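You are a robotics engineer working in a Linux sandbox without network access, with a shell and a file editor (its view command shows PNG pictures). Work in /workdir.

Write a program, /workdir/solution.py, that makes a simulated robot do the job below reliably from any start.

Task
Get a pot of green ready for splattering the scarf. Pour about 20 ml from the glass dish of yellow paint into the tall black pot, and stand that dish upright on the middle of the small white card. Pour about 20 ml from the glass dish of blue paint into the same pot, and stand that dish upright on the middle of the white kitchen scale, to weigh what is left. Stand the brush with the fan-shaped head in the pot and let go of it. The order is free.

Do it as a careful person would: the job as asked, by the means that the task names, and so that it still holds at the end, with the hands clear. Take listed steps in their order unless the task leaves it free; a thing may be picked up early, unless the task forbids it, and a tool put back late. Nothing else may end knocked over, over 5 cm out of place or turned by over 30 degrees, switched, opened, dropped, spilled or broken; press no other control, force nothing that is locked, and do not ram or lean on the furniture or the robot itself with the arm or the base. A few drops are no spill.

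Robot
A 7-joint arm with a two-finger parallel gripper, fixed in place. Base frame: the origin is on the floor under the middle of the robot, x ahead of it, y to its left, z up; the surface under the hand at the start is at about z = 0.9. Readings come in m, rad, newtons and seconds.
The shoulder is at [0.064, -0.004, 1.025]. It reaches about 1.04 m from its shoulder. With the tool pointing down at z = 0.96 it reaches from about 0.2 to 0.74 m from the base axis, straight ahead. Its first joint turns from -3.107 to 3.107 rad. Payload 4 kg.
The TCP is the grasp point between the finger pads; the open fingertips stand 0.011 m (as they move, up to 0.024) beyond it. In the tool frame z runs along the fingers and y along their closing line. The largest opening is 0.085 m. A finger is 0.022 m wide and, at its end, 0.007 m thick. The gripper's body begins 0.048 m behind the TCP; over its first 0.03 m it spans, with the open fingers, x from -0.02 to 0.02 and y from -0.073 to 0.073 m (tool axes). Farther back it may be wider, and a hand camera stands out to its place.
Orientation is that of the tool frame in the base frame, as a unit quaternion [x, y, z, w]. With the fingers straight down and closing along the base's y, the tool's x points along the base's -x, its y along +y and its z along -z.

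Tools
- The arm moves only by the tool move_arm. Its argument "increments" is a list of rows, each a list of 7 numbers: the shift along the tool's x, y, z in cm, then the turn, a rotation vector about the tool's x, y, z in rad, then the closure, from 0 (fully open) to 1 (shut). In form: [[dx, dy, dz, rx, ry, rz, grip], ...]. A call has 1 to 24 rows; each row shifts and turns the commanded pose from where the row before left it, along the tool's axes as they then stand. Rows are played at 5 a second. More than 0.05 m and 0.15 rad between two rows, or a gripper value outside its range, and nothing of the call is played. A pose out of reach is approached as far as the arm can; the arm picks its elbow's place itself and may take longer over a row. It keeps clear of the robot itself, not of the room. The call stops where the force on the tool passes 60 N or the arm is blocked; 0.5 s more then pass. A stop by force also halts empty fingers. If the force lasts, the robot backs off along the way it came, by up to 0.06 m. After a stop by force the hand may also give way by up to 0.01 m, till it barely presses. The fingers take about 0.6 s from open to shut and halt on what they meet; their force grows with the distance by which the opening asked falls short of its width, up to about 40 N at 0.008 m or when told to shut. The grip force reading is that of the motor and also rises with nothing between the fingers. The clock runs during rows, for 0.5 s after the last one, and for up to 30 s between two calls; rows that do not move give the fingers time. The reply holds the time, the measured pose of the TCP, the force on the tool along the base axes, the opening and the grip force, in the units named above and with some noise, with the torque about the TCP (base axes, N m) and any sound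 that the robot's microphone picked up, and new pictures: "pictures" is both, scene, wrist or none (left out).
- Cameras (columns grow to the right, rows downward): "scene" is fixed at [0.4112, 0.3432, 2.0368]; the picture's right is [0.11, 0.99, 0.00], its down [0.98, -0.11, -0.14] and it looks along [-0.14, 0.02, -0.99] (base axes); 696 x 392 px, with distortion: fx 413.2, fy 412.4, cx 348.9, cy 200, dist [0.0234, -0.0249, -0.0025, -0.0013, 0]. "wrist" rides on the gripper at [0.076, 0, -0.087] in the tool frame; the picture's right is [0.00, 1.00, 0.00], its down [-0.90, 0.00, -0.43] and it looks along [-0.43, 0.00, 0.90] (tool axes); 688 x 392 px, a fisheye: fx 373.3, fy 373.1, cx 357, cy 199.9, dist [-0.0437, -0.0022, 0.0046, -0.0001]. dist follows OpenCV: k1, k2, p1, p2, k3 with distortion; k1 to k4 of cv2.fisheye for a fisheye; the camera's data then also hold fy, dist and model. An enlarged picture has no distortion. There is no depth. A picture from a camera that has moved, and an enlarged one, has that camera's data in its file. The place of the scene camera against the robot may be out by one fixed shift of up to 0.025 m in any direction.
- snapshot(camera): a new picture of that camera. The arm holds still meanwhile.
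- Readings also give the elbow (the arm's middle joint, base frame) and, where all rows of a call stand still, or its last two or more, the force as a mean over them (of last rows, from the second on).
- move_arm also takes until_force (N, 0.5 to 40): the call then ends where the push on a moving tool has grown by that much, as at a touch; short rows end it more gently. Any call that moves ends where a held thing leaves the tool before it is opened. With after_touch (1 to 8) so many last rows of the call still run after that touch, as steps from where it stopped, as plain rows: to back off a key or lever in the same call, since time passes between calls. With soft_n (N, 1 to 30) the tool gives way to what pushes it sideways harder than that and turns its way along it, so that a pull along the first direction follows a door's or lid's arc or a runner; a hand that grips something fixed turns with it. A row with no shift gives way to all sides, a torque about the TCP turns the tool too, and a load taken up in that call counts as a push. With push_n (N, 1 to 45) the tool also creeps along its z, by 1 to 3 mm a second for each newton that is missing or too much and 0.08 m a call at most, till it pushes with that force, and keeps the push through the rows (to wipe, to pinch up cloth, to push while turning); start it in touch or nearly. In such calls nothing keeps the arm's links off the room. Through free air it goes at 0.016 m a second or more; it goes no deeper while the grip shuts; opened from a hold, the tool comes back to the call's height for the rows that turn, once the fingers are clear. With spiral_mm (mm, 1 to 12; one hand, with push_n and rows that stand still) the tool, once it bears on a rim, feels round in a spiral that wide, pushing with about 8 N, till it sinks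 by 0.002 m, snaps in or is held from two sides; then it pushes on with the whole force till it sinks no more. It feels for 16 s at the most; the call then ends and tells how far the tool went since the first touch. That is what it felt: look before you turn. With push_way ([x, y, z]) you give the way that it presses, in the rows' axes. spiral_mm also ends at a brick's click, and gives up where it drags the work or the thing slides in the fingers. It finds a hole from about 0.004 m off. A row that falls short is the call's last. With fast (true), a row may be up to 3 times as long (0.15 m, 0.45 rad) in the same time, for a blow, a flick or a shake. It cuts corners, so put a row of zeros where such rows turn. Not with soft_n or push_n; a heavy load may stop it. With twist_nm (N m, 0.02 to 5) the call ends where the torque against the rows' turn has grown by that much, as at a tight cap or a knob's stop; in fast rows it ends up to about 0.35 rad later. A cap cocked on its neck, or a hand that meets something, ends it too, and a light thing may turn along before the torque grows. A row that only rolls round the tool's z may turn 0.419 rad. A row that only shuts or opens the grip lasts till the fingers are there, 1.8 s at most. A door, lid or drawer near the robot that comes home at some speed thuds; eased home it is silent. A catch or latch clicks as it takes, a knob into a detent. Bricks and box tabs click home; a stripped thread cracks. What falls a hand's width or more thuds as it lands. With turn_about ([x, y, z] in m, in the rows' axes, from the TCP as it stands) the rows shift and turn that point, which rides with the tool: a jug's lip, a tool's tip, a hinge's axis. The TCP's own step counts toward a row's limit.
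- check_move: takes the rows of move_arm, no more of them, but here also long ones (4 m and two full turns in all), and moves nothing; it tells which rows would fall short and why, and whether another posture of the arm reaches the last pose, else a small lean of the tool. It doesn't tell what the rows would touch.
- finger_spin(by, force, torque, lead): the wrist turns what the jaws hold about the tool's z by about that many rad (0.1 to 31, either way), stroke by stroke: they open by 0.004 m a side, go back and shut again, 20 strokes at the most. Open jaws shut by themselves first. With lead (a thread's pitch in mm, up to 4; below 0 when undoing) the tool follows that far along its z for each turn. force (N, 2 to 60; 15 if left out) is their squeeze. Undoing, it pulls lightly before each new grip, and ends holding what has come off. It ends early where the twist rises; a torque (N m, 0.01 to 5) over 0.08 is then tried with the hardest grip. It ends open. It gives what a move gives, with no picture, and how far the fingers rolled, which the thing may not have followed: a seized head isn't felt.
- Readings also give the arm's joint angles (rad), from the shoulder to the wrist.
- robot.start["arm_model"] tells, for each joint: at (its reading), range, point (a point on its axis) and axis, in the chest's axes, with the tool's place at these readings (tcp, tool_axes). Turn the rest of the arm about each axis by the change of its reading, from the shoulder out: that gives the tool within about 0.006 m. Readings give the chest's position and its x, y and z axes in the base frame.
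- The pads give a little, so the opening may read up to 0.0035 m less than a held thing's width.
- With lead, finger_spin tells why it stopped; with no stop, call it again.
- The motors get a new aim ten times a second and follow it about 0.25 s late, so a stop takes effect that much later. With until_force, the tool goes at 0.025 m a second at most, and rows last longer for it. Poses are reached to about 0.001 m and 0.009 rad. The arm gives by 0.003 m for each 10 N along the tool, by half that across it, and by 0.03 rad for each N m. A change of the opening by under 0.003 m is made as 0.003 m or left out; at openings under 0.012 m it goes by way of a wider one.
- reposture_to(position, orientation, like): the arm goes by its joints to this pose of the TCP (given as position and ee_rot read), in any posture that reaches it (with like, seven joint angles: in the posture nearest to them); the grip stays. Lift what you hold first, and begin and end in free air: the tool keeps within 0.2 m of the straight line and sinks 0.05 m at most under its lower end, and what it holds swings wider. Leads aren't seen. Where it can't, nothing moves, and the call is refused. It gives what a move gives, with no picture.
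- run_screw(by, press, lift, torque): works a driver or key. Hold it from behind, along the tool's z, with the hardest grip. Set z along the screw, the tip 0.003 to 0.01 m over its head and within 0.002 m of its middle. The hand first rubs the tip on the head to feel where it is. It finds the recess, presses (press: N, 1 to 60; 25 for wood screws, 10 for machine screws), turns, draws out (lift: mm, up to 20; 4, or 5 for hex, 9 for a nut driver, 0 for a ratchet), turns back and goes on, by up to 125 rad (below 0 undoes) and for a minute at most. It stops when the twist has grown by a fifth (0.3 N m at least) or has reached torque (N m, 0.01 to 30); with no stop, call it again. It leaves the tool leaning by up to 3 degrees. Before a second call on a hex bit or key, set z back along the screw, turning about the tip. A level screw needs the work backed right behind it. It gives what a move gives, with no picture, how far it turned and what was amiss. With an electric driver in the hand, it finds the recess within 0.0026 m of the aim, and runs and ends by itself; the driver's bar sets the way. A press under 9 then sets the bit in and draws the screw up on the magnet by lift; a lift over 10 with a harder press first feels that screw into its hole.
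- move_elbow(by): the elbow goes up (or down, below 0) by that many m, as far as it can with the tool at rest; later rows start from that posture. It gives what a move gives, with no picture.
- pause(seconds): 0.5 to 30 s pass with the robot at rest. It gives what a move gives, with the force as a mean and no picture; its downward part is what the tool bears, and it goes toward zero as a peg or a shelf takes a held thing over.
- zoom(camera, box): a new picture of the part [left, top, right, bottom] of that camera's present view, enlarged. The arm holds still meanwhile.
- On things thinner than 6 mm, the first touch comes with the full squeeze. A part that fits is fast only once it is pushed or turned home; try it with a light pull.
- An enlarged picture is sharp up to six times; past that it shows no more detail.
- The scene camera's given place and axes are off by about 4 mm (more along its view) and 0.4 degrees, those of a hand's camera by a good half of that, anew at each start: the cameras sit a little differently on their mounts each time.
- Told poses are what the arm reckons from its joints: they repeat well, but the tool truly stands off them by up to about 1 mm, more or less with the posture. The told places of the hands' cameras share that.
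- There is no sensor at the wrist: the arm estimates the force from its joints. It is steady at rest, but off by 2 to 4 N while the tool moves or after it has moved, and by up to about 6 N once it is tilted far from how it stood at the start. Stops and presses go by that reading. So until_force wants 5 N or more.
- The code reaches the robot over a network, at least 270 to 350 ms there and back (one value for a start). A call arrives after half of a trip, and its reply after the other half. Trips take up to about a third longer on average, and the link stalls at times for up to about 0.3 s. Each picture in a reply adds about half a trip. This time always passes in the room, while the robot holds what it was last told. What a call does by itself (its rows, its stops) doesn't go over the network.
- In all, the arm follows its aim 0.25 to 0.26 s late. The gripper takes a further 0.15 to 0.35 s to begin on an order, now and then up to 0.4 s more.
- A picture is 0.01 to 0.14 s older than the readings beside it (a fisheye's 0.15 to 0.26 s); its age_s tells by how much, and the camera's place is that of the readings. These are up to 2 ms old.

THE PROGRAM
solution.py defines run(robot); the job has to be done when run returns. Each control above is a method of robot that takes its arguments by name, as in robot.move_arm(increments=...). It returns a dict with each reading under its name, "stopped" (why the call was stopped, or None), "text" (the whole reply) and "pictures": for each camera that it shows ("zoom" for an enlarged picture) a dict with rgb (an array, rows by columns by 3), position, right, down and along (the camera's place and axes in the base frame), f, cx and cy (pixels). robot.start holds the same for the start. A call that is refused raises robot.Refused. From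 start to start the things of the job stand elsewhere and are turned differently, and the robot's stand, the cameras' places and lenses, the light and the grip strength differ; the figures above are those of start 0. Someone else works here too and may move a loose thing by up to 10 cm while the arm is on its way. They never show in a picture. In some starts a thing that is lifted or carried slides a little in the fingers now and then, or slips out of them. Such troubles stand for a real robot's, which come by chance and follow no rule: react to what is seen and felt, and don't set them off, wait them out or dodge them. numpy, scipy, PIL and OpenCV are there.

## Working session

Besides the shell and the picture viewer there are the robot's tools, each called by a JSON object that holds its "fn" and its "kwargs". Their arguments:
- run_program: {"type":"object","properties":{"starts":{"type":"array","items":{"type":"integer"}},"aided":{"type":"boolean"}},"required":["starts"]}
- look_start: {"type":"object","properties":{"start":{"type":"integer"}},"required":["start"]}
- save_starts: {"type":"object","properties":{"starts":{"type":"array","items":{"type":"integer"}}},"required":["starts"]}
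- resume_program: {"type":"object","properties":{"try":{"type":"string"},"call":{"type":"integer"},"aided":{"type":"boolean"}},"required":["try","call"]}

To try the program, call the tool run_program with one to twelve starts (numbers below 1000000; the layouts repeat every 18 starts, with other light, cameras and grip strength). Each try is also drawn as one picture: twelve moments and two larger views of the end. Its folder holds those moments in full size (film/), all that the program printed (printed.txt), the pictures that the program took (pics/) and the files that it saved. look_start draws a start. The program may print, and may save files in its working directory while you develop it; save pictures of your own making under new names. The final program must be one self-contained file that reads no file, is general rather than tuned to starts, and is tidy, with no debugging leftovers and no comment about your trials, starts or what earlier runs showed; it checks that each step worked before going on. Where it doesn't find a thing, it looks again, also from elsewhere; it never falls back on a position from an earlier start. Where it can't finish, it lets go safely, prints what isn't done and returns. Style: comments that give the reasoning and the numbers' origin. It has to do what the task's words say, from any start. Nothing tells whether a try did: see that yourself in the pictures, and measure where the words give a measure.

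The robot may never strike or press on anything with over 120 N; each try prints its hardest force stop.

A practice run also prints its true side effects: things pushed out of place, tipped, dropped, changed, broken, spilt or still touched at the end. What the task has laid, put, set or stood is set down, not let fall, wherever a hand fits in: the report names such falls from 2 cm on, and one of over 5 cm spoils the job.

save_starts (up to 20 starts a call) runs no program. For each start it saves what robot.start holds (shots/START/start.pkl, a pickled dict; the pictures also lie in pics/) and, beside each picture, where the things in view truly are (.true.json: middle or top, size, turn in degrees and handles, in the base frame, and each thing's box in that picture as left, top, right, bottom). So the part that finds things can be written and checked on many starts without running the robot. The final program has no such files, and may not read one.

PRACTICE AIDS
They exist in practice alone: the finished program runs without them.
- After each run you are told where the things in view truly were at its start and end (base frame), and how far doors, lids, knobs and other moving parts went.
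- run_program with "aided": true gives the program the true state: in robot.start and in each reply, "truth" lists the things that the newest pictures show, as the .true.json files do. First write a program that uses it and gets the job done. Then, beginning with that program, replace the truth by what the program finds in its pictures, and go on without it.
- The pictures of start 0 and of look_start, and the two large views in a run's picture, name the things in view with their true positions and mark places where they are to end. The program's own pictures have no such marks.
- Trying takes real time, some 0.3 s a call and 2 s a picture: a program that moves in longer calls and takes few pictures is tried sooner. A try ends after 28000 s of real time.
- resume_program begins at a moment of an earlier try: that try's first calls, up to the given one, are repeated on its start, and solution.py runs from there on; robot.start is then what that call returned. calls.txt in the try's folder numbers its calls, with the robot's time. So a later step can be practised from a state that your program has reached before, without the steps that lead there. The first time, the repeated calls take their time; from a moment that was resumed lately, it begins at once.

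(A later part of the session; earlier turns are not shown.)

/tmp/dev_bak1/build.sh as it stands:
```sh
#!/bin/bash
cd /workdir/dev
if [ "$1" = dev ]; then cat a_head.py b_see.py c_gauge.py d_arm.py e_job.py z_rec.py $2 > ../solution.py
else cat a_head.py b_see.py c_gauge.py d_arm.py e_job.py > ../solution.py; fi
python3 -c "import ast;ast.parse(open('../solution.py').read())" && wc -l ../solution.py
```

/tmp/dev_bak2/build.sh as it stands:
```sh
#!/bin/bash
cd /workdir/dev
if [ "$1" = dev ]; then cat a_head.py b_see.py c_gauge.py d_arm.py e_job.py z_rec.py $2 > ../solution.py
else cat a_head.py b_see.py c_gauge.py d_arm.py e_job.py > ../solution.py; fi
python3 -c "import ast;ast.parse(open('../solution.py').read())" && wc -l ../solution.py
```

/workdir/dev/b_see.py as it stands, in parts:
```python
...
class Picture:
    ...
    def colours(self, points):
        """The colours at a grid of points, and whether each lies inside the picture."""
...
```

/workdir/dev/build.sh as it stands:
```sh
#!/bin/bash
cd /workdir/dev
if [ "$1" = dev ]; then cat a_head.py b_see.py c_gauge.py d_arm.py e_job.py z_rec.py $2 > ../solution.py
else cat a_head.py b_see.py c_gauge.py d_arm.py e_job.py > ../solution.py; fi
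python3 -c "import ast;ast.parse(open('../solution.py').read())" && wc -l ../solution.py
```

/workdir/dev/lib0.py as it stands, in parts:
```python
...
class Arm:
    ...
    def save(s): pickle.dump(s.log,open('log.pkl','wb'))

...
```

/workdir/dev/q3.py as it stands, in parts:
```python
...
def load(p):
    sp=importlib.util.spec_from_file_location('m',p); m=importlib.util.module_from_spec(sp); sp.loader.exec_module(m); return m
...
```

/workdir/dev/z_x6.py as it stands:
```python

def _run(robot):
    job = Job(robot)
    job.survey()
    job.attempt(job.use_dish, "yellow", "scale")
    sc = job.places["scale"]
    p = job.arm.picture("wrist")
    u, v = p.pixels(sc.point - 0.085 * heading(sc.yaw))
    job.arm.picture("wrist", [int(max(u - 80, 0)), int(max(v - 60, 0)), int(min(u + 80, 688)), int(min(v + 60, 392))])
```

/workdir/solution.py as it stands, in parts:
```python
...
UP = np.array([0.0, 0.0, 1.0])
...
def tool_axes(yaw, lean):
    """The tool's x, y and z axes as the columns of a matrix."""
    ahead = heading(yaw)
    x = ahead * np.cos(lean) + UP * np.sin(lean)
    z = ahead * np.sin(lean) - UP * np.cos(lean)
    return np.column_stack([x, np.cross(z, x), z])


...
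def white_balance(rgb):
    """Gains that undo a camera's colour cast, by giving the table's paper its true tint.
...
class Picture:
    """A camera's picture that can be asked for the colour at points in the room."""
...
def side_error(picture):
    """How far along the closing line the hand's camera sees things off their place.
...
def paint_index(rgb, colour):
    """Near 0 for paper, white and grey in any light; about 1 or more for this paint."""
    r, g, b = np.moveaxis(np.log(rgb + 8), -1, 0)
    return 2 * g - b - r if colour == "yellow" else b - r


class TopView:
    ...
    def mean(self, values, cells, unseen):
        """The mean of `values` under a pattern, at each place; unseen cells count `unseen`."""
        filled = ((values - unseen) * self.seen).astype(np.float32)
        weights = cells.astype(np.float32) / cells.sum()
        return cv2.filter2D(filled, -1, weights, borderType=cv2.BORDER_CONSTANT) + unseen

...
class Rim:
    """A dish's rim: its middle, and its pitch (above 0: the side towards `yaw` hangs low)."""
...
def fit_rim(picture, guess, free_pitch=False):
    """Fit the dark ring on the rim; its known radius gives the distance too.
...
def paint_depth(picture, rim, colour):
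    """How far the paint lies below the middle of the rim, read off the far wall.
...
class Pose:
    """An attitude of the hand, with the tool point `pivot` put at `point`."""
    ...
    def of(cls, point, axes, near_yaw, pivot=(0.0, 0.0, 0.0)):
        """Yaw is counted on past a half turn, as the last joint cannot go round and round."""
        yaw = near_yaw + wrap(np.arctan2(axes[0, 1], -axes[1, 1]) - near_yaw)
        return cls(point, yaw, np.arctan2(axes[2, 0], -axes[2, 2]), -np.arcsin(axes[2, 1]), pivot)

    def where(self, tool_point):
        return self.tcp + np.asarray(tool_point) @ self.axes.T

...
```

```bash
cd /workdir/dev; ./build.sh; cat > q7.py <<'E'
"""Rebuild the gauge views of clean runs (tool pose from the zoom camera's pose)."""
import sys,glob,json,pickle
sys.dont_write_bytecode=True
import numpy as np
from PIL import Image
from scipy.spatial.transform import Rotation
sys.path.insert(0,'/workdir')
import solution as S
log=pickle.load(open('/workdir/runs/034_start398/log.pkl','rb'))
def cam_axes(d): return np.column_stack([d['right'],d['down'],d['along']])
def ortho(M): u,_,v=np.linalg.svd(M); return u@v
rd=log[0]['rep']; W0=None; Z0=None
for e in log:
    if e['name'] in('move_arm','reposture_to','pause'): rd=e['rep']
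    A=Rotation.from_quat(rd['ee_rot']).as_matrix()
    if e['name']=='zoom' and Z0 is None:
        d=e['rep']['pictures']['zoom']; Z0=(A.T@cam_axes(d),(np.array(d['position'])-rd['position'])@A)
    if e['name']=='snapshot' and W0 is None:
        d=e['rep']['pictures']['wrist']; W0=(A.T@cam_axes(d),(np.array(d['position'])-rd['position'])@A)
def view(f,K,**kw):
    d=json.load(open(f[:-4]+'.json')); d['rgb']=np.asarray(Image.open(f).convert('RGB'))
    A=ortho(cam_axes(d)@K[0].T); tcp=np.array(d['position'])-A@K[1]
    return d,dict(position=tcp,ee_rot=Rotation.from_matrix(A).as_quat(),elbow=[0,0,0],opening=0.067)
def views(d):
    w,r=view(d+'/pics/000_wrist.png',W0)
    se=S.side_error(S.Picture(w,r,True)); g=S.white_balance(w['rgb'])
    return se,g,[(f[-12:-9],)+view(f,Z0) for f in sorted(glob.glob(d+'/pics/*zoom.png'))]
if __name__=='__main__':
    print(Z0,W0)
    for d in sys.argv[1:]:
        se,g,V=views('/workdir/runs/'+d); print(d,'side',se)
        for n,data,r in V:
            p=S.Picture(data,r,True,g,None,se); pose=S.Pose.of(r['position'],p.axes,0.0)
            col='yellow' if S.paint_index(p.rgb[200,150:200].mean(0),'yellow')>0.6 else 'blue'
            guess=S.Rim(pose.where(S.RIM_OVER_TCP*S.UP@S.tool_axes(0,S.LEAN)),pose.yaw,S.LEAN-pose.lean)
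            s,rim=S.fit_rim(p,guess,True); s0,rim0=S.fit_rim(p,guess,False)
            f=lambda x:'%.1f'%(1000*x) if x else None
            print(n,col,'z %.3f lean %.1f'%(pose.tcp[2],np.degrees(pose.lean)),'| free: sup',s,'level lean %.1f'%np.degrees(pose.lean+rim.pitch),((rim.centre-pose.tcp)@pose.axes*1000).round(1),'depth',f(S.paint_depth(p,rim,col)),'| fixed: sup',s0,'depth',f(S.paint_depth(p,rim0,col)))
E
python3 q7.py 033_start398 033_start438 021_start200 022_start210 022_start217
```

```text
1169 ../solution.py
(array([[ 9.52749295e-04, -9.02667664e-01, -4.30386628e-01],
       [ 9.99951073e-01,  1.67682778e-05,  2.17276836e-03],
       [-1.98824076e-03, -4.30309317e-01,  9.02688213e-01]]), array([ 0.07564773, -0.00090438, -0.08694909])) (array([[ 1.20081225e-03, -9.03027269e-01, -4.29671478e-01],
       [ 1.00004418e+00,  1.18369571e-03,  2.84275894e-04],
       [ 2.81651075e-04, -4.29651488e-01,  9.02983671e-01]]), array([ 0.07476303, -0.00041896, -0.08731491]))
033_start398 side 0.0
013 blue z 0.930 lean 19.9 | free: sup 99 level lean 19.9 [ 2.1  1.1 -5.1] depth None | fixed: sup 99 depth None
017 blue z 1.089 lean 19.9 | free: sup 92 level lean 21.0 [ 1.8 -0.1 -4. ] depth None | fixed: sup 90 depth None
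023 blue z 1.069 lean 20.5 | free: sup 82 level lean 21.2 [ 2.3 -0.1 -3.6] depth None | fixed: sup 82 depth None
034 yellow z 1.070 lean 20.4 | free: sup 63 level lean 18.2 [ 3.2 -0.2 -4.4] depth 21.6 | fixed: sup 63 depth 21.7
039 blue z 1.170 lean 19.9 | free: sup 81 level lean 18.8 [ 3.7 -0.1 -7.4] depth None | fixed: sup 78 depth None
051 blue z 0.927 lean 19.0 | free: sup 119 level lean 19.4 [ 3.7 -0.1 -7.8] depth None | fixed: sup 119 depth None
067 blue z 0.931 lean 19.9 | free: sup 84 level lean 20.7 [ 3.3  0.2 -3.6] depth 11.9 | fixed: sup 84 depth 12.0
071 blue z 1.089 lean 19.9 | free: sup 77 level lean 21.7 [ 3.2 -0.1 -2.9] depth 11.7 | fixed: sup 78 depth 12.1
077 blue z 1.070 lean 21.1 | free: sup 58 level lean 21.7 [ 4.5 -0.1 -5.8] depth 10.9 | fixed: sup 57 depth 11.3
087 blue z 1.068 lean 21.2 | free: sup 66 level lean 24.7 [ 6.2 -0.2 -5.7] depth 19.4 | fixed: sup 60 depth 19.7
091 blue z 1.170 lean 20.1 | free: sup 88 level lean 24.7 [ 6.2 -0.1 -5.7] depth 18.8 | fixed: sup 64 depth 18.6
101 blue z 0.941 lean 24.4 | free: sup 120 level lean 24.5 [ 8.   0.3 -9.7] depth 20.8 | fixed: sup 86 depth 20.3
033_start438 side 0.0012000000000000001
013 blue z 0.930 lean 20.1 | free: sup 97 level lean 18.2 [-1.9 -0.  -5.2] depth None | fixed: sup 85 depth None
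017 blue z 1.089 lean 19.8 | free: sup 63 level lean 17.8 [-2.2 -0.  -4.8] depth None | fixed: sup 65 depth None
023 blue z 1.069 lean 18.7 | free: sup 80 level lean 18.9 [-2.3 -0.  -4.5] depth None | fixed: sup 80 depth None
034 yellow z 1.071 lean 18.3 | free: sup 65 level lean 19.8 [-2.5 -0.  -4.3] depth 23.2 | fixed: sup 69 depth 23.2
039 blue z 1.170 lean 20.3 | free: sup 63 level lean 22.4 [-2.2 -0.2 -3.8] depth None | fixed: sup 55 depth None
051 blue z 0.932 lean 22.3 | free: sup 114 level lean 23.2 [-1.4 -0.2 -4.5] depth None | fixed: sup 86 depth None
071 blue z 0.930 lean 20.4 | free: sup 98 level lean 19.0 [-0.1 -1.9 -5.1] depth 12.4 | fixed: sup 96 depth 12.3
075 blue z 1.089 lean 20.1 | free: sup 71 level lean 20.0 [-0.7 -0.2 -4. ] depth 12.1 | fixed: sup 71 depth 12.1
081 yellow z 1.070 lean 20.4 | free: sup 77 level lean 19.0 [-1.1 -0.  -4.1] depth None | fixed: sup 76 depth None
090 blue z 1.069 lean 19.4 | free: sup 66 level lean 19.5 [-1.7 -0.  -3.8] depth 19.7 | fixed: sup 67 depth 19.8
094 blue z 1.171 lean 20.3 | free: sup 52 level lean 22.1 [-0.7  0.  -3.5] depth 19.7 | fixed: sup 57 depth 19.4
104 blue z 0.948 lean 21.5 | free: sup 120 level lean 21.9 [-0.6 -0.1 -4.3] depth 19.6 | fixed: sup 104 depth 19.1
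021_start200 side 0.0007
013 blue z 0.930 lean 20.0 | free: sup 98 level lean 19.7 [ 0.3  1.3 -5.2] depth None | fixed: sup 98 depth None
017 blue z 1.089 lean 19.7 | free: sup 90 level lean 20.6 [-0.  -0.2 -4.2] depth None | fixed: sup 88 depth None
023 blue z 1.070 lean 20.1 | free: sup 83 level lean 19.4 [-0.8 -0.2 -4.2] depth None | fixed: sup 84 depth None
034 yellow z 1.070 lean 19.6 | free: sup 70 level lean 18.8 [-0.8 -0.3 -4. ] depth 21.5 | fixed: sup 68 depth 21.5
039 blue z 1.171 lean 19.7 | free: sup 75 level lean 16.2 [-1.3 -0.2 -6.8] depth None | fixed: sup 67 depth None
051 blue z 0.929 lean 16.5 | free: sup 114 level lean 16.2 [-1.3 -0.2 -6.9] depth None | fixed: sup 67 depth None
067 blue z 0.930 lean 20.0 | free: sup 85 level lean 20.4 [ 1.1  0.8 -4.8] depth 12.1 | fixed: sup 85 depth 12.2
071 blue z 1.089 lean 20.0 | free: sup 55 level lean 17.8 [-0.8  0.3 -5.6] depth 11.0 | fixed: sup 52 depth 10.2
077 yellow z 1.069 lean 17.9 | free: sup 65 level lean 17.5 [-3.2  0.3 -8.4] depth None | fixed: sup 60 depth None
087 yellow z 1.067 lean 17.5 | free: sup 54 level lean 17.8 [-3.6  0.2 -8.1] depth None | fixed: sup 52 depth None
091 blue z 1.171 lean 20.0 | free: sup 24 level lean 18.2 [  6.7  -0.1 -18.9] depth 17.4 | fixed: sup 22 depth 17.4
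101 blue z 0.940 lean 14.2 | free: sup 82 level lean 14.5 [ -5.8  -0.1 -14.6] depth 19.3 | fixed: sup 42 depth 19.6
022_start210 side -0.0002
013 blue z 0.931 lean 20.1 | free: sup 101 level lean 18.4 [-0.1 -0.8 -6.2] depth None | fixed: sup 85 depth None
017 blue z 1.090 lean 20.1 | free: sup 70 level lean 18.6 [-0.3 -0.1 -6.3] depth None | fixed: sup 70 depth None
023 blue z 1.070 lean 19.5 | free: sup 69 level lean 18.7 [-0.4 -0.2 -6.2] depth None | fixed: sup 67 depth None
035 yellow z 1.070 lean 19.2 | free: sup 54 level lean 20.0 [-0.7 -0.2 -5.9] depth 22.9 | fixed: sup 54 depth 22.9
040 blue z 1.171 lean 19.9 | free: sup 71 level lean 17.3 [ 1.2 -0.3 -8.2] depth None | fixed: sup 61 depth None
052 blue z 0.930 lean 17.6 | free: sup 115 level lean 18.1 [ 0.9 -0.4 -7.8] depth None | fixed: sup 105 depth None
068 blue z 0.930 lean 20.0 | free: sup 97 level lean 18.3 [-0.1  0.1 -7.1] depth 12.5 | fixed: sup 86 depth 12.3
072 blue z 1.089 lean 20.1 | free: sup 80 level lean 18.6 [-7.5 -0.3 11. ] depth 12.3 | fixed: sup 81 depth 12.2
095 blue z 0.930 lean 20.0 | free: sup 96 level lean 18.4 [-0.4 -0.4 -7.2] depth 12.5 | fixed: sup 87 depth 12.3
099 blue z 1.089 lean 20.1 | free: sup 64 level lean 19.0 [-0.6 -0.4 -6.2] depth 12.5 | fixed: sup 68 depth 12.2
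105 yellow z 1.069 lean 19.8 | free: sup 66 level lean 19.4 [-0.3 -0.3 -6.3] depth None | fixed: sup 64 depth None
114 yellow z 1.068 lean 19.4 | free: sup 54 level lean 21.2 [-1.  -0.3 -5.5] depth None | fixed: sup 56 depth None
117 blue z 1.169 lean 20.0 | free: sup 38 level lean 19.1 [-0.2 -0.3 -6.4] depth 19.4 | fixed: sup 37 depth 19.4
128 blue z 0.946 lean 20.2 | free: sup 107 level lean 21.1 [ 1.5 -0.5 -8.2] depth 20.3 | fixed: sup 101 depth 19.9
022_start217 side -0.0006000000000000001
013 blue z 0.930 lean 19.6 | free: sup 100 level lean 19.6 [ 4.9 -1.8 -9.8] depth None | fixed: sup 100 depth None
017 blue z 1.089 lean 20.1 | free: sup 85 level lean 20.1 [ 4.8 -0.2 -9. ] depth None | fixed: sup 85 depth None
023 blue z 1.069 lean 19.4 | free: sup 87 level lean 20.2 [ 4.7 -0.2 -9. ] depth None | fixed: sup 87 depth None
034 yellow z 1.070 lean 19.7 | free: sup 73 level lean 19.9 [ 4.5 -0.1 -9.1] depth 21.8 | fixed: sup 74 depth 21.8
039 blue z 1.170 lean 20.1 | free: sup 89 level lean 20.2 [ 4.5 -0.1 -8.9] depth None | fixed: sup 88 depth None
051 blue z 0.931 lean 19.5 | free: sup 120 level lean 19.8 [ 4.7  0.2 -9.2] depth None | fixed: sup 120 depth None
067 blue z 0.930 lean 20.2 | free: sup 97 level lean 19.0 [ 5.2 -2.4 -9.5] depth 12.5 | fixed: sup 93 depth 12.4
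071 blue z 1.090 lean 19.8 | free: sup 82 level lean 18.9 [ 4.8 -0.1 -8.8] depth 12.3 | fixed: sup 78 depth 12.0
077 yellow z 1.070 lean 19.3 | free: sup 81 level lean 20.0 [ 5.  -0.1 -8.6] depth None | fixed: sup 81 depth None
087 blue z 1.070 lean 19.4 | free: sup 69 level lean 20.8 [ 5.3 -0.1 -8.5] depth 19.8 | fixed: sup 70 depth 19.8
091 blue z 1.170 lean 19.8 | free: sup 83 level lean 20.8 [ 5.3 -0.2 -8.6] depth 19.6 | fixed: sup 83 depth 19.6
101 blue z 0.949 lean 20.0 | free: sup 120 level lean 20.3 [ 5.2 -0.5 -8.8] depth 20.1 | fixed: sup 120 depth 20.0
```

```bash
cd /workdir/dev; cat > q8.py <<'E'
import sys,glob,pickle,numpy as np
sys.dont_write_bytecode=True
sys.path.insert(0,'/workdir')
import solution as S
for d in sys.argv[1:]:
    log=pickle.load(open('/workdir/runs/'+d+'/log.pkl','rb')); st=log[0]['rep']; rd=st
    w=st['pictures']['wrist']; se=S.side_error(S.Picture(w,st,True)); g=S.white_balance(w['rgb']); print(d)
    for i,e in enumerate(log):
        if e['name'] in('move_arm','reposture_to','pause'): rd=e['rep']
        if e['name']=='zoom' and 'gauge' in e['at']:
            p=S.Picture(e['rep']['pictures']['zoom'],rd,True,g,None,se); pose=S.Pose.of(rd['position'],p.axes,0.0)
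            T=[t for t in e['rep'].get('truth') or [] if 'paint dish' in t['name']]
            t=min(T,key=lambda t:np.linalg.norm(np.array(t['centre'])-pose.tcp)) if T else None
            guess=S.Rim(pose.where(S.RIM_OVER_TCP*S.UP@S.tool_axes(0,S.LEAN)),pose.yaw,S.LEAN-pose.lean)
            s,rim=S.fit_rim(p,guess,True)
            print(' ',i,e['at'].split('>')[-3].split(':')[0].ljust(10),'lean %.1f'%np.degrees(pose.lean),'sup',s,'pitch %.1f'%np.degrees(rim.pitch),t and (t['name'][:4],'true tilt',t['tilt'],t['foot_top_z'],round(1000*(t['foot_top_z'][1]-t['foot_top_z'][0]))))
E
python3 q8.py 034_start438 034_start398; ./build.sh dev z_x6.py
```

```text
034_start438
  10 _g         lean 20.2 sup 101 pitch -2.0 ('yell', 'true tilt', 0, [0.9, 0.936], 36)
  13 _g         lean 19.9 sup 64 pitch -1.9 ('yell', 'true tilt', 0, [1.059, 1.096], 37)
  18 _g         lean 18.7 sup 76 pitch 0.2 ('yell', 'true tilt', 2, [1.037, 1.075], 38)
  26 _g         lean 18.4 sup 66 pitch 1.5 ('yell', 'true tilt', 2, [1.038, 1.077], 39)
  30 _g         lean 20.2 sup 69 pitch 3.2 ('yell', 'true tilt', 0, [1.14, 1.176], 36)
  39 _g         lean 22.9 sup 117 pitch 1.0 ('yell', 'true tilt', 0, [0.901, 0.937], 36)
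  54 _g         lean 20.0 sup 99 pitch -1.2 ('blue', 'true tilt', 0, [0.9, 0.936], 36)
  57 _g         lean 20.1 sup 68 pitch -0.5 ('blue', 'true tilt', 0, [1.059, 1.095], 36)
  62 _g         lean 20.0 sup 74 pitch -0.8 ('blue', 'true tilt', 0, [1.04, 1.077], 37)
  69 _g         lean 19.5 sup 68 pitch 0.1 ('blue', 'true tilt', 1, [1.039, 1.076], 37)
  72 _g         lean 20.0 sup 53 pitch -0.4 ('blue', 'true tilt', 2, [1.138, 1.176], 38)
  81 _g         lean 19.6 sup 117 pitch 0.5 ('blue', 'true tilt', 0, [0.918, 0.954], 36)
034_start398
  10 _g         lean 20.0 sup 100 pitch 0.0 ('yell', 'true tilt', 0, [0.9, 0.936], 36)
  24 _g         lean 20.0 sup 83 pitch 0.5 ('yell', 'true tilt', 0, [0.9, 0.936], 36)
  27 _g         lean 19.9 sup 72 pitch 1.6 ('yell', 'true tilt', 0, [1.058, 1.095], 37)
  32 _g         lean 20.7 sup 61 pitch 0.6 ('yell', 'true tilt', 1, [1.04, 1.077], 37)
  40 _g         lean 20.7 sup 63 pitch 0.6 ('yell', 'true tilt', 1, [1.039, 1.076], 37)
  44 _g         lean 19.5 sup 86 pitch 2.3 ('yell', 'true tilt', 1, [1.138, 1.175], 37)
  53 _g         lean 21.4 sup 116 pitch 0.5 ('yell', 'true tilt', 0, [0.901, 0.937], 36)
  66 _g         lean 19.7 sup 85 pitch 0.8 ('blue', 'true tilt', 0, [0.9, 0.936], 36)
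  69 _g         lean 19.8 sup 77 pitch 1.7 ('blue', 'true tilt', 0, [1.059, 1.095], 36)
  74 _g         lean 20.6 sup 80 pitch -1.1 ('blue', 'true tilt', 1, [1.038, 1.076], 38)
  81 _g         lean 20.2 sup 69 pitch 0.6 ('blue', 'true tilt', 1, [1.039, 1.076], 37)
  84 _g         lean 20.0 sup 77 pitch -0.4 ('blue', 'true tilt', 1, [1.143, 1.18], 37)
  93 _g         lean 20.0 sup 117 pitch 0.4 ('blue', 'true tilt', 0, [0.918, 0.954], 36)
1214 ../solution.py
```

{"fn": "run_program", "kwargs": {"starts": [438,210,204,202], "aided": true}}

```text
start 438: the program ran to its end; ended at 101 s after 46 calls; force stops 0; side effects: none; picture: runs/035_start438/film.png
truly, at the start (base frame, m): yellow paint dish middle [0.451, -0.135, 0.918], turned -173.0 degrees; brush pot middle [0.449, 0.061, 0.962], turned 100.0 degrees; blank gift card middle [0.483, -0.428, 0.9], turned 72.0 degrees; blue paint dish middle [0.485, 0.212, 0.918], turned -44.0 degrees; kitchen scale pan top [0.448, 0.37, 0.918], turned -90.0 degrees; fan brush middle [0.336, -0.076, 0.904], turned 94.0 degrees
truly, at the end (base frame, m): yellow paint dish middle [0.448, 0.371, 0.936], turned -121.0 degrees; brush pot middle [0.449, 0.061, 0.962], turned 100.0 degrees; blank gift card middle [0.483, -0.428, 0.9], turned 72.0 degrees; blue paint dish middle [0.485, 0.212, 0.918], turned -44.0 degrees; kitchen scale pan top [0.448, 0.37, 0.918], turned -90.0 degrees; fan brush middle [0.336, -0.076, 0.904], turned 94.0 degrees; kitchen scale tare button middle [0.344, 0.315, 0.919], slid to -0.0 (shut 0.0, open 0.002); kitchen scale middle [0.43, 0.37, 0.909], turned -90.0 degrees
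truly, parts that move: kitchen scale tare button slides from 0 (shut) to 2 (open) mm: -0 at the start, -0 to -0 on the way, -0 at the end
  gauge t=26 pick_dish yellow rim [ 0.5  0.  -4.9] lean 20.0 depth 14.4
  gauge t=33 check_grip yellow rim [ 0.8  0.  -5.9] lean 19.7 depth 14.2
  gauge t=43 check_grip yellow rim [-2.3  0.  -6.2] lean 19.2 depth 14.8
  gauge t=68 pour yellow rim [-2.8  0.  -5.9] lean 19.3 depth 22.2
  gauge t=72 stand_dish yellow rim [-2.5  0.  -9.7] lean 19.3 depth 23.2
  gauge t=90 stand_dish yellow rim [ -2.1   0.  -10.1] lean 18.9 depth 22.1
By its level, about 22 ml of the yellow is poured; the dish stands 2 mm from the middle of the scale.

start 210: the program ran to its end; ended at 102 s after 46 calls; force stops 0; side effects: none; picture: runs/035_start210/film.png
truly, at the start (base frame, m): yellow paint dish middle [0.621, -0.104, 0.918], turned -4.0 degrees; brush pot middle [0.549, -0.01, 0.962], turned -86.0 degrees; blank gift card middle [0.586, -0.432, 0.9], turned -19.0 degrees; blue paint dish middle [0.56, 0.133, 0.918], turned -174.0 degrees; kitchen scale pan top [0.548, 0.32, 0.918], turned -90.0 degrees; fan brush middle [0.463, -0.154, 0.904], turned 158.0 degrees; kitchen scale tare button middle [0.444, 0.265, 0.919], slid to -0.0 (shut 0.0, open 0.002); kitchen scale middle [0.53, 0.32, 0.909], turned -90.0 degrees
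truly, at the end (base frame, m): yellow paint dish middle [0.548, 0.322, 0.936], turned -41.0 degrees; brush pot middle [0.549, -0.01, 0.962], turned -86.0 degrees; blank gift card middle [0.586, -0.432, 0.9], turned -19.0 degrees; blue paint dish middle [0.56, 0.133, 0.918], turned -174.0 degrees; kitchen scale pan top [0.548, 0.32, 0.918], turned -90.0 degrees; fan brush middle [0.463, -0.154, 0.904], turned 158.0 degrees; kitchen scale tare button middle [0.444, 0.265, 0.919], slid to -0.0 (shut 0.0, open 0.002); kitchen scale middle [0.53, 0.32, 0.909], turned -90.0 degrees
truly, parts that move: kitchen scale tare button slides from 0 (shut) to 2 (open) mm: -0 at the start, -0 to -0 on the way, -0 at the end
  gauge t=26 pick_dish yellow rim [ 0.8  0.  -6. ] lean 19.9 depth 14.5
  gauge t=34 check_grip yellow rim [-0.1  0.  -5.7] lean 19.4 depth 15.0
  gauge t=44 check_grip yellow rim [-0.5  0.  -5.7] lean 19.3 depth 14.8
  gauge t=70 pour yellow rim [-0.9  0.  -5.2] lean 19.6 depth 22.9
  gauge t=74 stand_dish yellow rim [ 1.9  0.  -6.2] lean 20.4 depth 24.1
  gauge t=92 stand_dish yellow rim [ 1.9  0.  -7.4] lean 20.2 depth 22.9
By its level, about 24 ml of the yellow is poured; the dish stands 3 mm from the middle of the scale.

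start 204: the program ran to its end; ended at 97 s after 46 calls; force stops 0; side effects: none; picture: runs/035_start204/film.png
truly, at the start (base frame, m): yellow paint dish middle [0.451, -0.135, 0.918], turned -173.0 degrees; brush pot middle [0.449, 0.061, 0.962], turned 100.0 degrees; blank gift card middle [0.483, -0.428, 0.9], turned 72.0 degrees; blue paint dish middle [0.485, 0.212, 0.918], turned -44.0 degrees; kitchen scale pan top [0.448, 0.37, 0.918], turned -90.0 degrees; fan brush middle [0.336, -0.076, 0.904], turned 94.0 degrees
truly, at the end (base frame, m): yellow paint dish middle [0.449, 0.372, 0.936], turned -121.0 degrees; brush pot middle [0.449, 0.061, 0.962], turned 100.0 degrees; blank gift card middle [0.483, -0.428, 0.9], turned 72.0 degrees; blue paint dish middle [0.485, 0.212, 0.918], turned -44.0 degrees; kitchen scale pan top [0.448, 0.37, 0.918], turned -90.0 degrees; fan brush middle [0.336, -0.076, 0.904], turned 94.0 degrees; kitchen scale tare button middle [0.344, 0.315, 0.919], slid to -0.0 (shut 0.0, open 0.002); kitchen scale middle [0.43, 0.37, 0.909], turned -90.0 degrees
truly, parts that move: kitchen scale tare button slides from 0 (shut) to 2 (open) mm: -0 at the start, -0 to -0 on the way, -0 at the end
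  gauge t=24 pick_dish yellow rim [ 1.6  0.  -7.2] lean 19.9 depth 14.4
  gauge t=32 check_grip yellow rim [ 1.3 -0.  -5.5] lean 20.1 depth 14.1
  gauge t=41 check_grip yellow rim [-0.2  0.  -6.3] lean 20.2 depth 12.4
  gauge t=66 pour yellow rim [-2.1  0.  -6.6] lean 19.3 depth 19.9
  gauge t=70 stand_dish yellow rim [-2.5  0.  -6.1] lean 18.0 depth 20.3
  gauge t=87 stand_dish yellow rim [-2.   0.  -6.7] lean 17.9 depth 19.1
By its level, about 13 ml of the yellow is poured; the dish stands 4 mm from the middle of the scale.

start 202: the program ran to its end; ended at 97 s after 46 calls; force stops 0; side effects: none; picture: runs/035_start202/film.png
truly, at the start (base frame, m): yellow paint dish middle [0.576, -0.085, 0.918], turned 83.0 degrees; brush pot middle [0.57, 0.035, 0.962], turned -22.0 degrees; blank gift card middle [0.503, -0.264, 0.9], turned 139.0 degrees; blue paint dish middle [0.583, 0.182, 0.918], turned 175.0 degrees; kitchen scale pan top [0.498, 0.37, 0.918], turned -90.0 degrees; fan brush middle [0.405, 0.047, 0.904], turned 100.0 degrees; kitchen scale tare button middle [0.394, 0.315, 0.919], slid to -0.0 (shut 0.0, open 0.002); kitchen scale middle [0.48, 0.37, 0.909], turned -90.0 degrees
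truly, at the end (base frame, m): yellow paint dish middle [0.497, 0.371, 0.936], turned 84.0 degrees; brush pot middle [0.57, 0.035, 0.962], turned -22.0 degrees; blank gift card middle [0.503, -0.264, 0.9], turned 139.0 degrees; blue paint dish middle [0.583, 0.182, 0.918], turned 175.0 degrees; kitchen scale pan top [0.498, 0.37, 0.918], turned -90.0 degrees; fan brush middle [0.405, 0.047, 0.904], turned 100.0 degrees; kitchen scale tare button middle [0.394, 0.315, 0.919], slid to -0.0 (shut 0.0, open 0.002); kitchen scale middle [0.48, 0.37, 0.909], turned -90.0 degrees
truly, parts that move: kitchen scale tare button slides from 0 (shut) to 2 (open) mm: -0 at the start, -0 to -0 on the way, -0 at the end
  gauge t=24 pick_dish yellow rim [ 0.5  0.  -2.2] lean 20.2 depth 14.3
  gauge t=32 check_grip yellow rim [ 1.2  0.  -4.2] lean 20.7 depth 14.0
  gauge t=40 check_grip yellow rim [ 1.6 -0.  -4.4] lean 20.8 depth 14.4
  gauge t=65 pour yellow rim [ 1.9  0.  -4.2] lean 21.3 depth 21.6
  gauge t=69 stand_dish yellow rim [ 1.6  0.  -5. ] lean 21.3 depth 20.8
  gauge t=87 stand_dish yellow rim [ 1.7  0.  -4.6] lean 21.4 depth 21.4
By its level, about 20 ml of the yellow is poured; the dish stands 1 mm from the middle of the scale.
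```

```bash
cd /workdir/dev; python3 q8.py 035_start438 035_start210 035_start204 035_start202; cd ..; python3 - <<'E'
from PIL import Image, ImageDraw
import glob
W=Image.new('RGB',(7*240,4*240))
for r,s in enumerate((438,210,204,202)):
    fs=sorted(glob.glob(f'runs/035_start{s}/pics/*zoom*.png'))
    for c,f in enumerate(fs[:7]):
        im=Image.open(f).convert('RGB').resize((240,240),Image.LANCZOS); ImageDraw.Draw(im).text((4,4),str(s),fill=(255,0,0)); W.paste(im,(240*c,240*r))
W.save('m.png')
E
```

```text
035_start438
  10 _g         lean 20.0 sup 97 pitch -1.9 ('yell', 'true tilt', 0, [0.9, 0.936], 36)
  13 _g         lean 19.8 sup 63 pitch -0.8 ('yell', 'true tilt', 0, [1.059, 1.096], 37)
  18 _g         lean 19.5 sup 77 pitch -1.0 ('yell', 'true tilt', 0, [1.039, 1.075], 36)
  26 _g         lean 19.1 sup 66 pitch 0.7 ('yell', 'true tilt', 0, [1.039, 1.076], 37)
  29 _g         lean 20.2 sup 44 pitch -1.2 ('yell', 'true tilt', 2, [1.142, 1.182], 40)
  38 _g         lean 18.9 sup 102 pitch 0.3 ('yell', 'true tilt', 0, [0.918, 0.954], 36)
035_start210
  10 _g         lean 19.9 sup 101 pitch -1.6 ('yell', 'true tilt', 0, [0.9, 0.936], 36)
  13 _g         lean 20.3 sup 70 pitch -1.7 ('yell', 'true tilt', 0, [1.059, 1.096], 37)
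  18 _g         lean 19.9 sup 69 pitch -1.1 ('yell', 'true tilt', 0, [1.039, 1.075], 36)
  26 _g         lean 19.5 sup 54 pitch 0.8 ('yell', 'true tilt', 1, [1.038, 1.075], 37)
  29 _g         lean 20.1 sup 34 pitch 0.1 ('yell', 'true tilt', 2, [1.138, 1.177], 39)
  38 _g         lean 20.2 sup 113 pitch 0.8 ('yell', 'true tilt', 0, [0.918, 0.954], 36)
035_start204
  10 _g         lean 19.9 sup 92 pitch 0.1 ('yell', 'true tilt', 0, [0.9, 0.936], 36)
  13 _g         lean 20.0 sup 85 pitch 0.6 ('yell', 'true tilt', 0, [1.059, 1.096], 37)
  18 _g         lean 19.9 sup 52 pitch 0.9 ('yell', 'true tilt', 3, [1.036, 1.077], 41)
  26 _g         lean 19.8 sup 52 pitch -1.5 ('yell', 'true tilt', 3, [1.036, 1.077], 41)
  29 _g         lean 20.4 sup 63 pitch -3.1 ('yell', 'true tilt', 4, [1.138, 1.179], 41)
  38 _g         lean 17.9 sup 102 pitch 0.2 ('yell', 'true tilt', 0, [0.918, 0.954], 36)
035_start202
  10 _g         lean 20.2 sup 101 pitch 0.1 ('yell', 'true tilt', 0, [0.9, 0.936], 36)
  13 _g         lean 19.7 sup 87 pitch 1.7 ('yell', 'true tilt', 1, [1.057, 1.095], 38)
  18 _g         lean 20.6 sup 80 pitch 0.8 ('yell', 'true tilt', 0, [1.04, 1.076], 36)
  26 _g         lean 20.8 sup 65 pitch 1.2 ('yell', 'true tilt', 0, [1.039, 1.076], 37)
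  29 _g         lean 19.9 sup 82 pitch 1.6 ('yell', 'true tilt', 1, [1.139, 1.176], 37)
  38 _g         lean 21.4 sup 120 pitch 0.7 ('yell', 'true tilt', 0, [0.918, 0.954], 36)
```

View /workdir/m.png

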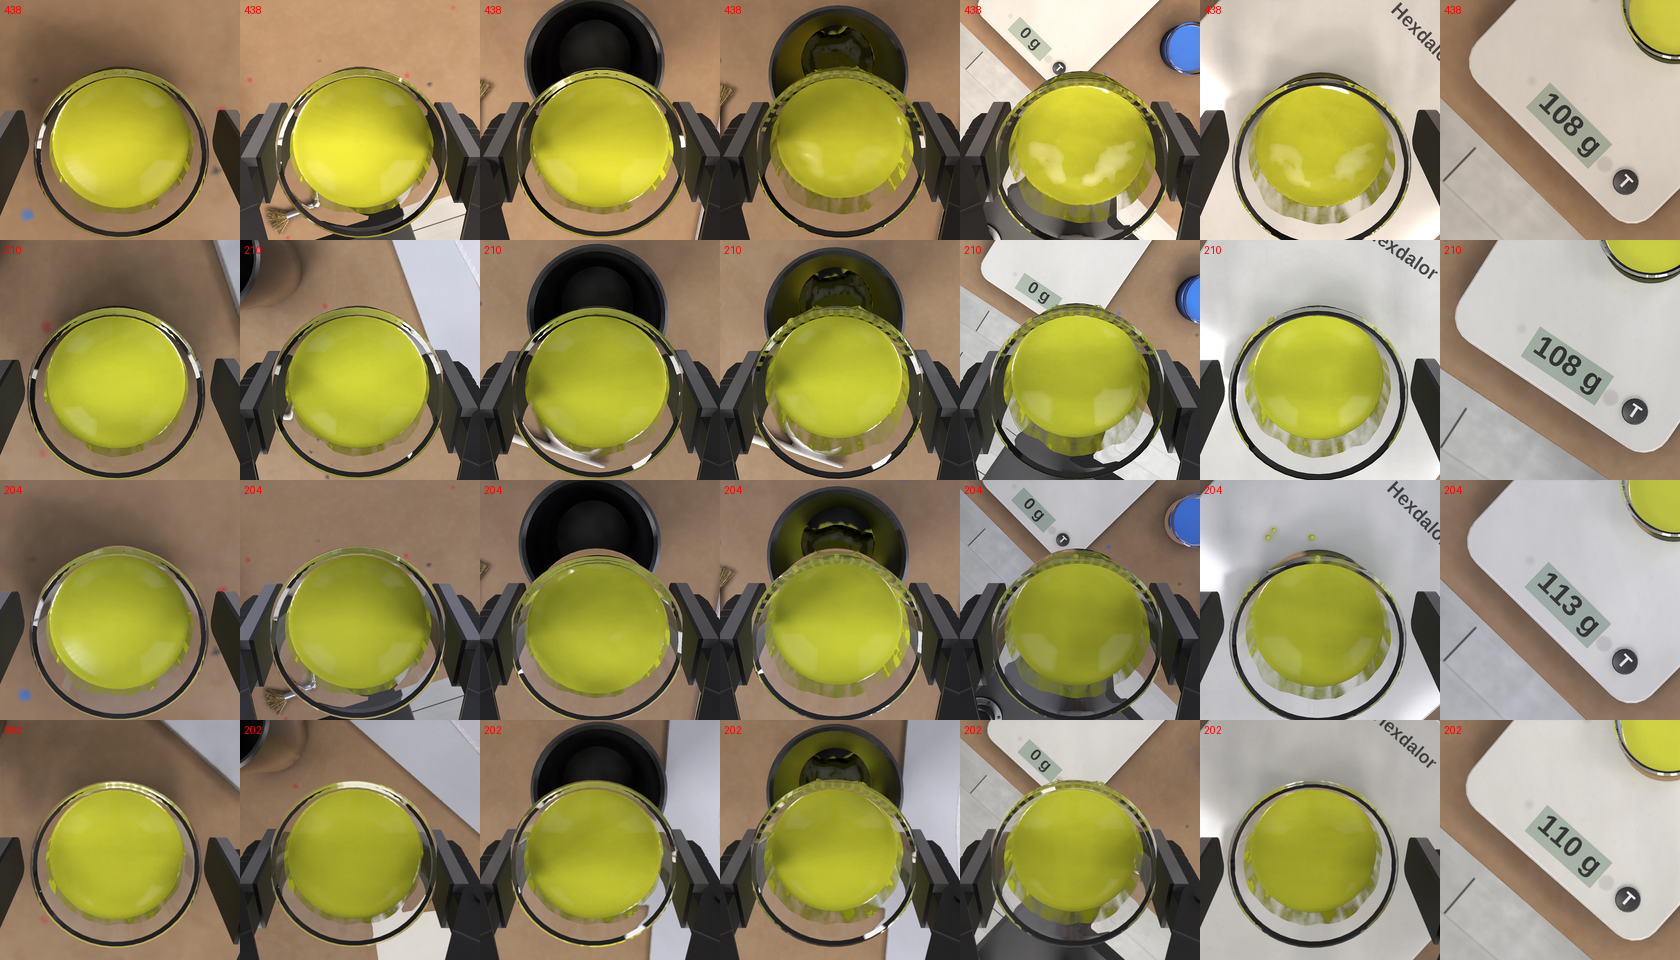

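```bash
cd /workdir/dev; ./build.sh; cat > q9.py <<'E'
import sys,glob,pickle,numpy as np
sys.dont_write_bytecode=True
from q7 import *
G={200:116,201:115,202:115,203:115,204:115,205:116,206:114,207:116,208:114,209:116,210:113,211:115,212:115,213:114,214:115,215:115,216:116,217:113,
   322:116,333:116,350:116,369:114,375:114,385:116,389:114,395:116,398:110,404:117,429:115,438:114}
runs=[(d,'blue',137-G[int(d[-3:])],0.0024 if '/02' in d else 0.0022) for d in sorted(glob.glob('/workdir/runs/02[12]_*')+glob.glob('/workdir/runs/033_*'))]
runs+=[('/workdir/runs/'+d,'yellow',131-g,h) for d,g,h in (('020_start2',110,.0024),('020_start7',109,.0024),('020_start11',109,.0024),('035_start438',108,.0022),('035_start210',108,.0022),('035_start204',113,.0022),('035_start202',110,.0022))]
def tilt_for(depth,head):
    tilts=np.radians(np.arange(5.,76.)); x=np.linspace(0,2*S.BORE_RADIUS,121); w=np.sqrt(np.abs(x*(2*S.BORE_RADIUS-x)))
    h=np.maximum(S.BORE_DEPTH+head-np.outer(np.tan(tilts),x),0)
    return float(np.interp(depth,S.BORE_DEPTH-np.average(h,axis=1,weights=w),tilts))
def episode(d,colour):
    se,g,V=views(d); P=[]
    for n,data,r in V:
        if data['rgb'].shape[1]>1.1*data['rgb'].shape[0] or r['position'][2]>1.25: continue
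        p=S.Picture(data,r,True,g,None,se); pose=S.Pose.of(r['position'],p.axes,0.0)
        c=p.colours((pose.tcp-0.008*S.UP)[None,None])[0][0,0]
        if (c[2]>c[0])==(colour=='blue'): P.append((p,pose))
    ip=[i for i,(p,pose) in enumerate(P) if abs(pose.tcp[2]-1.069)<0.008][0]
    return P[ip-2:ip+2],P[:ip-2]
if __name__=='__main__':
  out=[]
  for d,colour,grams,head in runs:
    E,before=episode(d,colour)
    if len(E)<4 or E[0][1].tcp[2]>0.95: print(d,'odd'); continue
    L=E[0][1].lean; rimt=S.RIM_OVER_TCP*S.UP@S.tool_axes(0,S.LEAN); row=[]
    for k,(p,pose) in enumerate(E):
        guess=S.Rim(pose.where(rimt),pose.yaw,L-pose.lean)
        s,free=S.fit_rim(p,guess,True)
        s0,fix=S.fit_rim(p,S.Rim(guess.centre,pose.yaw,E[0][1].lean-pose.lean),False)
        rimt=((free if k else fix).centre-pose.tcp)@pose.axes*[1,0,1]
        if k==0: full=S.paint_depth(p,fix,colour)
        elif k<3:
            ch=pose.lean+free.pitch-L; L+=ch*np.clip(abs(ch)/np.radians(3),.2,1)
        row.append((np.degrees(pose.lean+free.pitch-E[0][1].lean),1000*(S.paint_depth(p,fix,colour) or 0),s,s0,*(1000*((fix.centre-pose.tcp)@pose.axes))[::2],np.degrees(pose.lean-E[0][1].lean)))
    if before:
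        p,pose=before[0]; full=max(full,S.paint_depth(p,S.fit_rim(p,S.Rim(pose.where(S.RIM_OVER_TCP*S.UP@S.tool_axes(0,S.LEAN)),pose.yaw,0),False)[1],colour))
    cmd=L-tilt_for(full+S.DOSE,head)
    true_full={'blue':0.0122,'yellow':0.0144}[colour]
    Lt=np.degrees(cmd+tilt_for(true_full+S.DOSE*grams/21.5,0.0022)-E[0][1].lean)
    r=np.array(row); out.append((d,colour,grams,full,Lt,np.degrees(L-E[0][1].lean),r))
    print(d[-8:],colour[0],grams,'full %.1f'%(1000*full),'used %5.1f true %5.1f'%(np.degrees(L-E[0][1].lean),Lt),'| ring',r[:,0].round(1),'| depth',r[:3,1].round(1),'| sup',r[:,2].astype(int),'| d',(r[2,4:6]-r[1,4:6]).round(1),(r[3,4:6]-r[2,4:6]).round(1))
  pickle.dump(out,open('q9.pkl','wb'))
E
timeout 570 python3 q9.py
```

```text
1169 ../solution.py
start200 b 21 full 12.2 used  -1.9 true  -2.6 | ring [ 0.4 -2.3 -2.4 -2.2] | depth [12.2 10.2 10.8] | sup [85 55 65 54] | d [-4.7 -1.5] [ 0.7 -0.4]
start201 b 22 full 12.2 used  -0.5 true  -0.5 | ring [-0.9 -1.  -1.1 -0.8] | depth [12.2 12.5 10.7] | sup [104  81  81  77] | d [-0.6  0.3] [ 0.4 -0.2]
start202 b 22 full 12.1 used  -0.1 true   0.1 | ring [-1.  -0.6 -0.   1.2] | depth [12.1 12.1 12.3] | sup [97 78 80 69] | d [-0.2  0.1] [ 0. -0.]
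start203 b 22 full 12.2 used  -0.4 true  -0.3 | ring [-1.2 -1.  -0.5  0.7] | depth [12.2 12.2 12.1] | sup [104  78  71  58] | d [ 0.1 -0.1] [ 0.1 -0.1]
start204 b 22 full 12.3 used  -0.1 true  -0.3 | ring [-1.  -0.4 -0.2  0.5] | depth [12.3 12.3 12.2] | sup [103  90  92  70] | d [ 0.2 -0.2] [ 0.2 -0.1]
start205 b 21 full 12.0 used   0.2 true  -0.0 | ring [ 0.8  1.1 -0.4  0.3] | depth [12.  12.  12.5] | sup [86 68 75 61] | d [-0.8  0.4] [ 0.3 -0.1]
start206 b 23 full 12.1 used   0.0 true   1.0 | ring [ 0.5  0.7 -0.4  0.6] | depth [12.1 11.9 12.3] | sup [82 71 80 68] | d [-0.6  0.3] [ 0.1 -0.1]
start207 b 21 full 12.3 used  -0.0 true  -0.9 | ring [-0.7 -0.1 -0.2  0.8] | depth [12.3 12.3 12.5] | sup [99 70 75 68] | d [ 0.1 -0.1] [-0. -0.]
start208 b 23 full 12.2 used   0.0 true   0.8 | ring [-0.9 -0.1  0.2  1.4] | depth [12.2 12.2 12. ] | sup [102  78  80  65] | d [ 0.1 -0.1] [-0.3  0.1]
start209 b 21 full 12.3 used  -1.1 true  -1.9 | ring [-0.9 -1.  -1.8 -3. ] | depth [12.3 12.3 13. ] | sup [102  80  79  61] | d [-1.1 -0.3] [ 0.4 -0.3]
start210 b 24 full 12.3 used  -0.4 true   0.9 | ring [-1.6 -1.  -0.6  1.2] | depth [12.3 12.2 12.1] | sup [96 64 67 54] | d [ 0.7 -0.5] [-0.4  0. ]
start211 b 22 full 12.0 used   0.5 true   1.0 | ring [0.6 1.3 0.3 0.5] | depth [12.  12.2 12.4] | sup [84 77 87 69] | d [-0.1  0.1] [-0.  0.]
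start212 b 22 full 12.2 used  -0.3 true  -0.2 | ring [-0.9 -0.9 -0.1  0.7] | depth [12.2 11.8 12.2] | sup [100  79  69  63] | d [-0. -0.] [-0.  0.]
start213 b 23 full 12.1 used  -0.3 true   0.7 | ring [-1.1 -0.5 -0.9  1.1] | depth [12.1 12.1 12.2] | sup [99 78 70 60] | d [-0.2  0.1] [ 0.3 -0.2]
start214 b 22 full 12.1 used   0.4 true   0.6 | ring [ 0.3  1.3 -0.2  0.8] | depth [12.1 12.4 12.6] | sup [82 75 79 71] | d [-0.3  0.2] [ 0.1 -0.1]
start215 b 22 full 12.2 used   0.8 true   0.8 | ring [-0.6  1.6  0.4  1. ] | depth [12.2 12.  12.5] | sup [98 68 83 72] | d [-0.1  0. ] [-0.1  0.1]
start216 b 21 full 12.2 used   0.4 true  -0.3 | ring [ 0.3  1.3 -0.2  0.1] | depth [12.2 12.3 12.6] | sup [88 73 89 70] | d [-0.5  0.2] [0.1 0. ]
start217 b 24 full 12.3 used  -0.5 true   0.8 | ring [-1.2 -1.3 -0.1  0.7] | depth [12.3 11.9 12. ] | sup [97 82 81 69] | d [-0.4  0.1] [ 0.2 -0.1]
start322 b 21 full 12.1 used   0.5 true   0.3 | ring [ 0.9  1.5 -0.2  0.3] | depth [12.1 11.8 12.5] | sup [84 67 77 68] | d [-0.5  0.2] [ 0.1 -0. ]
start333 b 21 full 12.3 used  -0.4 true  -1.0 | ring [-0.9  0.8 -1.1  0.4] | depth [12.3 10.7 10.9] | sup [100  55  70  65] | d [-1.   0.6] [1.7 0.2]
start350 b 21 full 12.0 used   0.4 true   0.5 | ring [ 0.8  1.6 -0.3  0.1] | depth [12.  12.1 12.7] | sup [86 78 85 69] | d [-0.5  0.3] [ 0.2 -0.1]
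start369 b 23 full 12.2 used  -0.1 true   0.9 | ring [-0.6  0.3 -0.7  0.4] | depth [11.7 11.6 11.9] | sup [73 60 75 61] | d [-1.   1.3] [ 0.4 -0.2]
start375 b 23 full 12.3 used  -0.2 true   0.6 | ring [-0.9 -0.5 -0.7  1.1] | depth [12.3 12.3 12.4] | sup [103  77  70  65] | d [-0.2  0.1] [ 0.2 -0.1]
start385 b 21 full 12.1 used   0.7 true   0.5 | ring [1.  1.6 0.1 0.9] | depth [12.1 12.1 12.7] | sup [84 77 83 65] | d [-0.3  0.1] [-0.2  0.1]
start389 b 23 full 12.2 used  -0.2 true   0.8 | ring [-0.8 -0.9 -0.2  0.8] | depth [12.2 12.1 12.2] | sup [101  76  74  66] | d [ 0.1 -0.2] [-0.1  0. ]
start395 b 21 full 12.3 used  -0.2 true  -0.7 | ring [-0.9 -0.3 -0.6 -0.1] | depth [12.3 12.2 10.9] | sup [104  81  69  68] | d [-0.6  0.4] [ 0.4 -0.2]
start398 b 27 full 12.1 used   1.3 true   5.6 | ring [0.8 1.8 1.8 4.8] | depth [12.1 12.1 11.4] | sup [84 77 58 66] | d [ 1.2 -2.8] [-0.1  0.1]
start404 b 20 full 12.1 used   0.0 true  -0.8 | ring [ 0.9  1.4 -0.7 -1.2] | depth [12.1 12.1 12.9] | sup [88 83 96 75] | d [-1.2  0.7] [-0.1  0.4]
start429 b 22 full 12.2 used  -0.2 true   0.1 | ring [-0.9 -0.3 -0.8  1.1] | depth [12.2 12.2 12.4] | sup [104  86  69  64] | d [-0.3  0.1] [ 0.2 -0.2]
start438 b 23 full 12.2 used  -0.7 true   0.4 | ring [-1.4 -0.4 -1.4 -0.9] | depth [12.2 12.1 12.6] | sup [98 71 76 66] | d [-0.4  0.1] [-0.7  0.2]
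0_start2 y 21 full 14.3 used   0.2 true  -0.3 | ring [-0.1  0.8  0.1  0.4] | depth [14.3 14.3 14.7] | sup [99 93 84 71] | d [-0.2  0.1] [-0.2  0.1]
0_start7 y 22 full 14.3 used   0.8 true   1.1 | ring [0.5 1.3 1.3 0.9] | depth [13.1 13.5 13.8] | sup [64 79 67 65] | d [-0.2  0.1] [-0.1 -0.1]
_start11 y 22 full 14.3 used   0.6 true   1.0 | ring [0.1 1.3 0.7 0.5] | depth [14.3 14.3 14.8] | sup [95 90 88 74] | d [-0.2  0.1] [-0.2 -0. ]
start438 y 23 full 14.4 used  -0.7 true   0.6 | ring [-1.9 -0.8 -1.4 -0.2] | depth [14.4 14.1 14.7] | sup [98 63 77 64] | d [-1.9  1. ] [-0.1 -0.1]
start210 y 23 full 14.7 used  -0.6 true  -0.1 | ring [-1.6 -1.3 -1.1  0.3] | depth [14.7 14.9 14.7] | sup [101  69  69  52] | d [ 0.  -0.1] [ 0.  -0.4]
start204 y 18 full 14.4 used   0.4 true  -2.5 | ring [ 0.2  0.6  1.  -1.4] | depth [14.4 14.2 12.6] | sup [93 85 52 53] | d [-0.7 -1. ] [-1.7  0.9]
start202 y 21 full 14.3 used   0.6 true   0.4 | ring [0.1 1.1 1.1 1.6] | depth [14.3 14.1 14.5] | sup [101  87  80  65] | d [-0. -0.] [-0.3  0.1]
```

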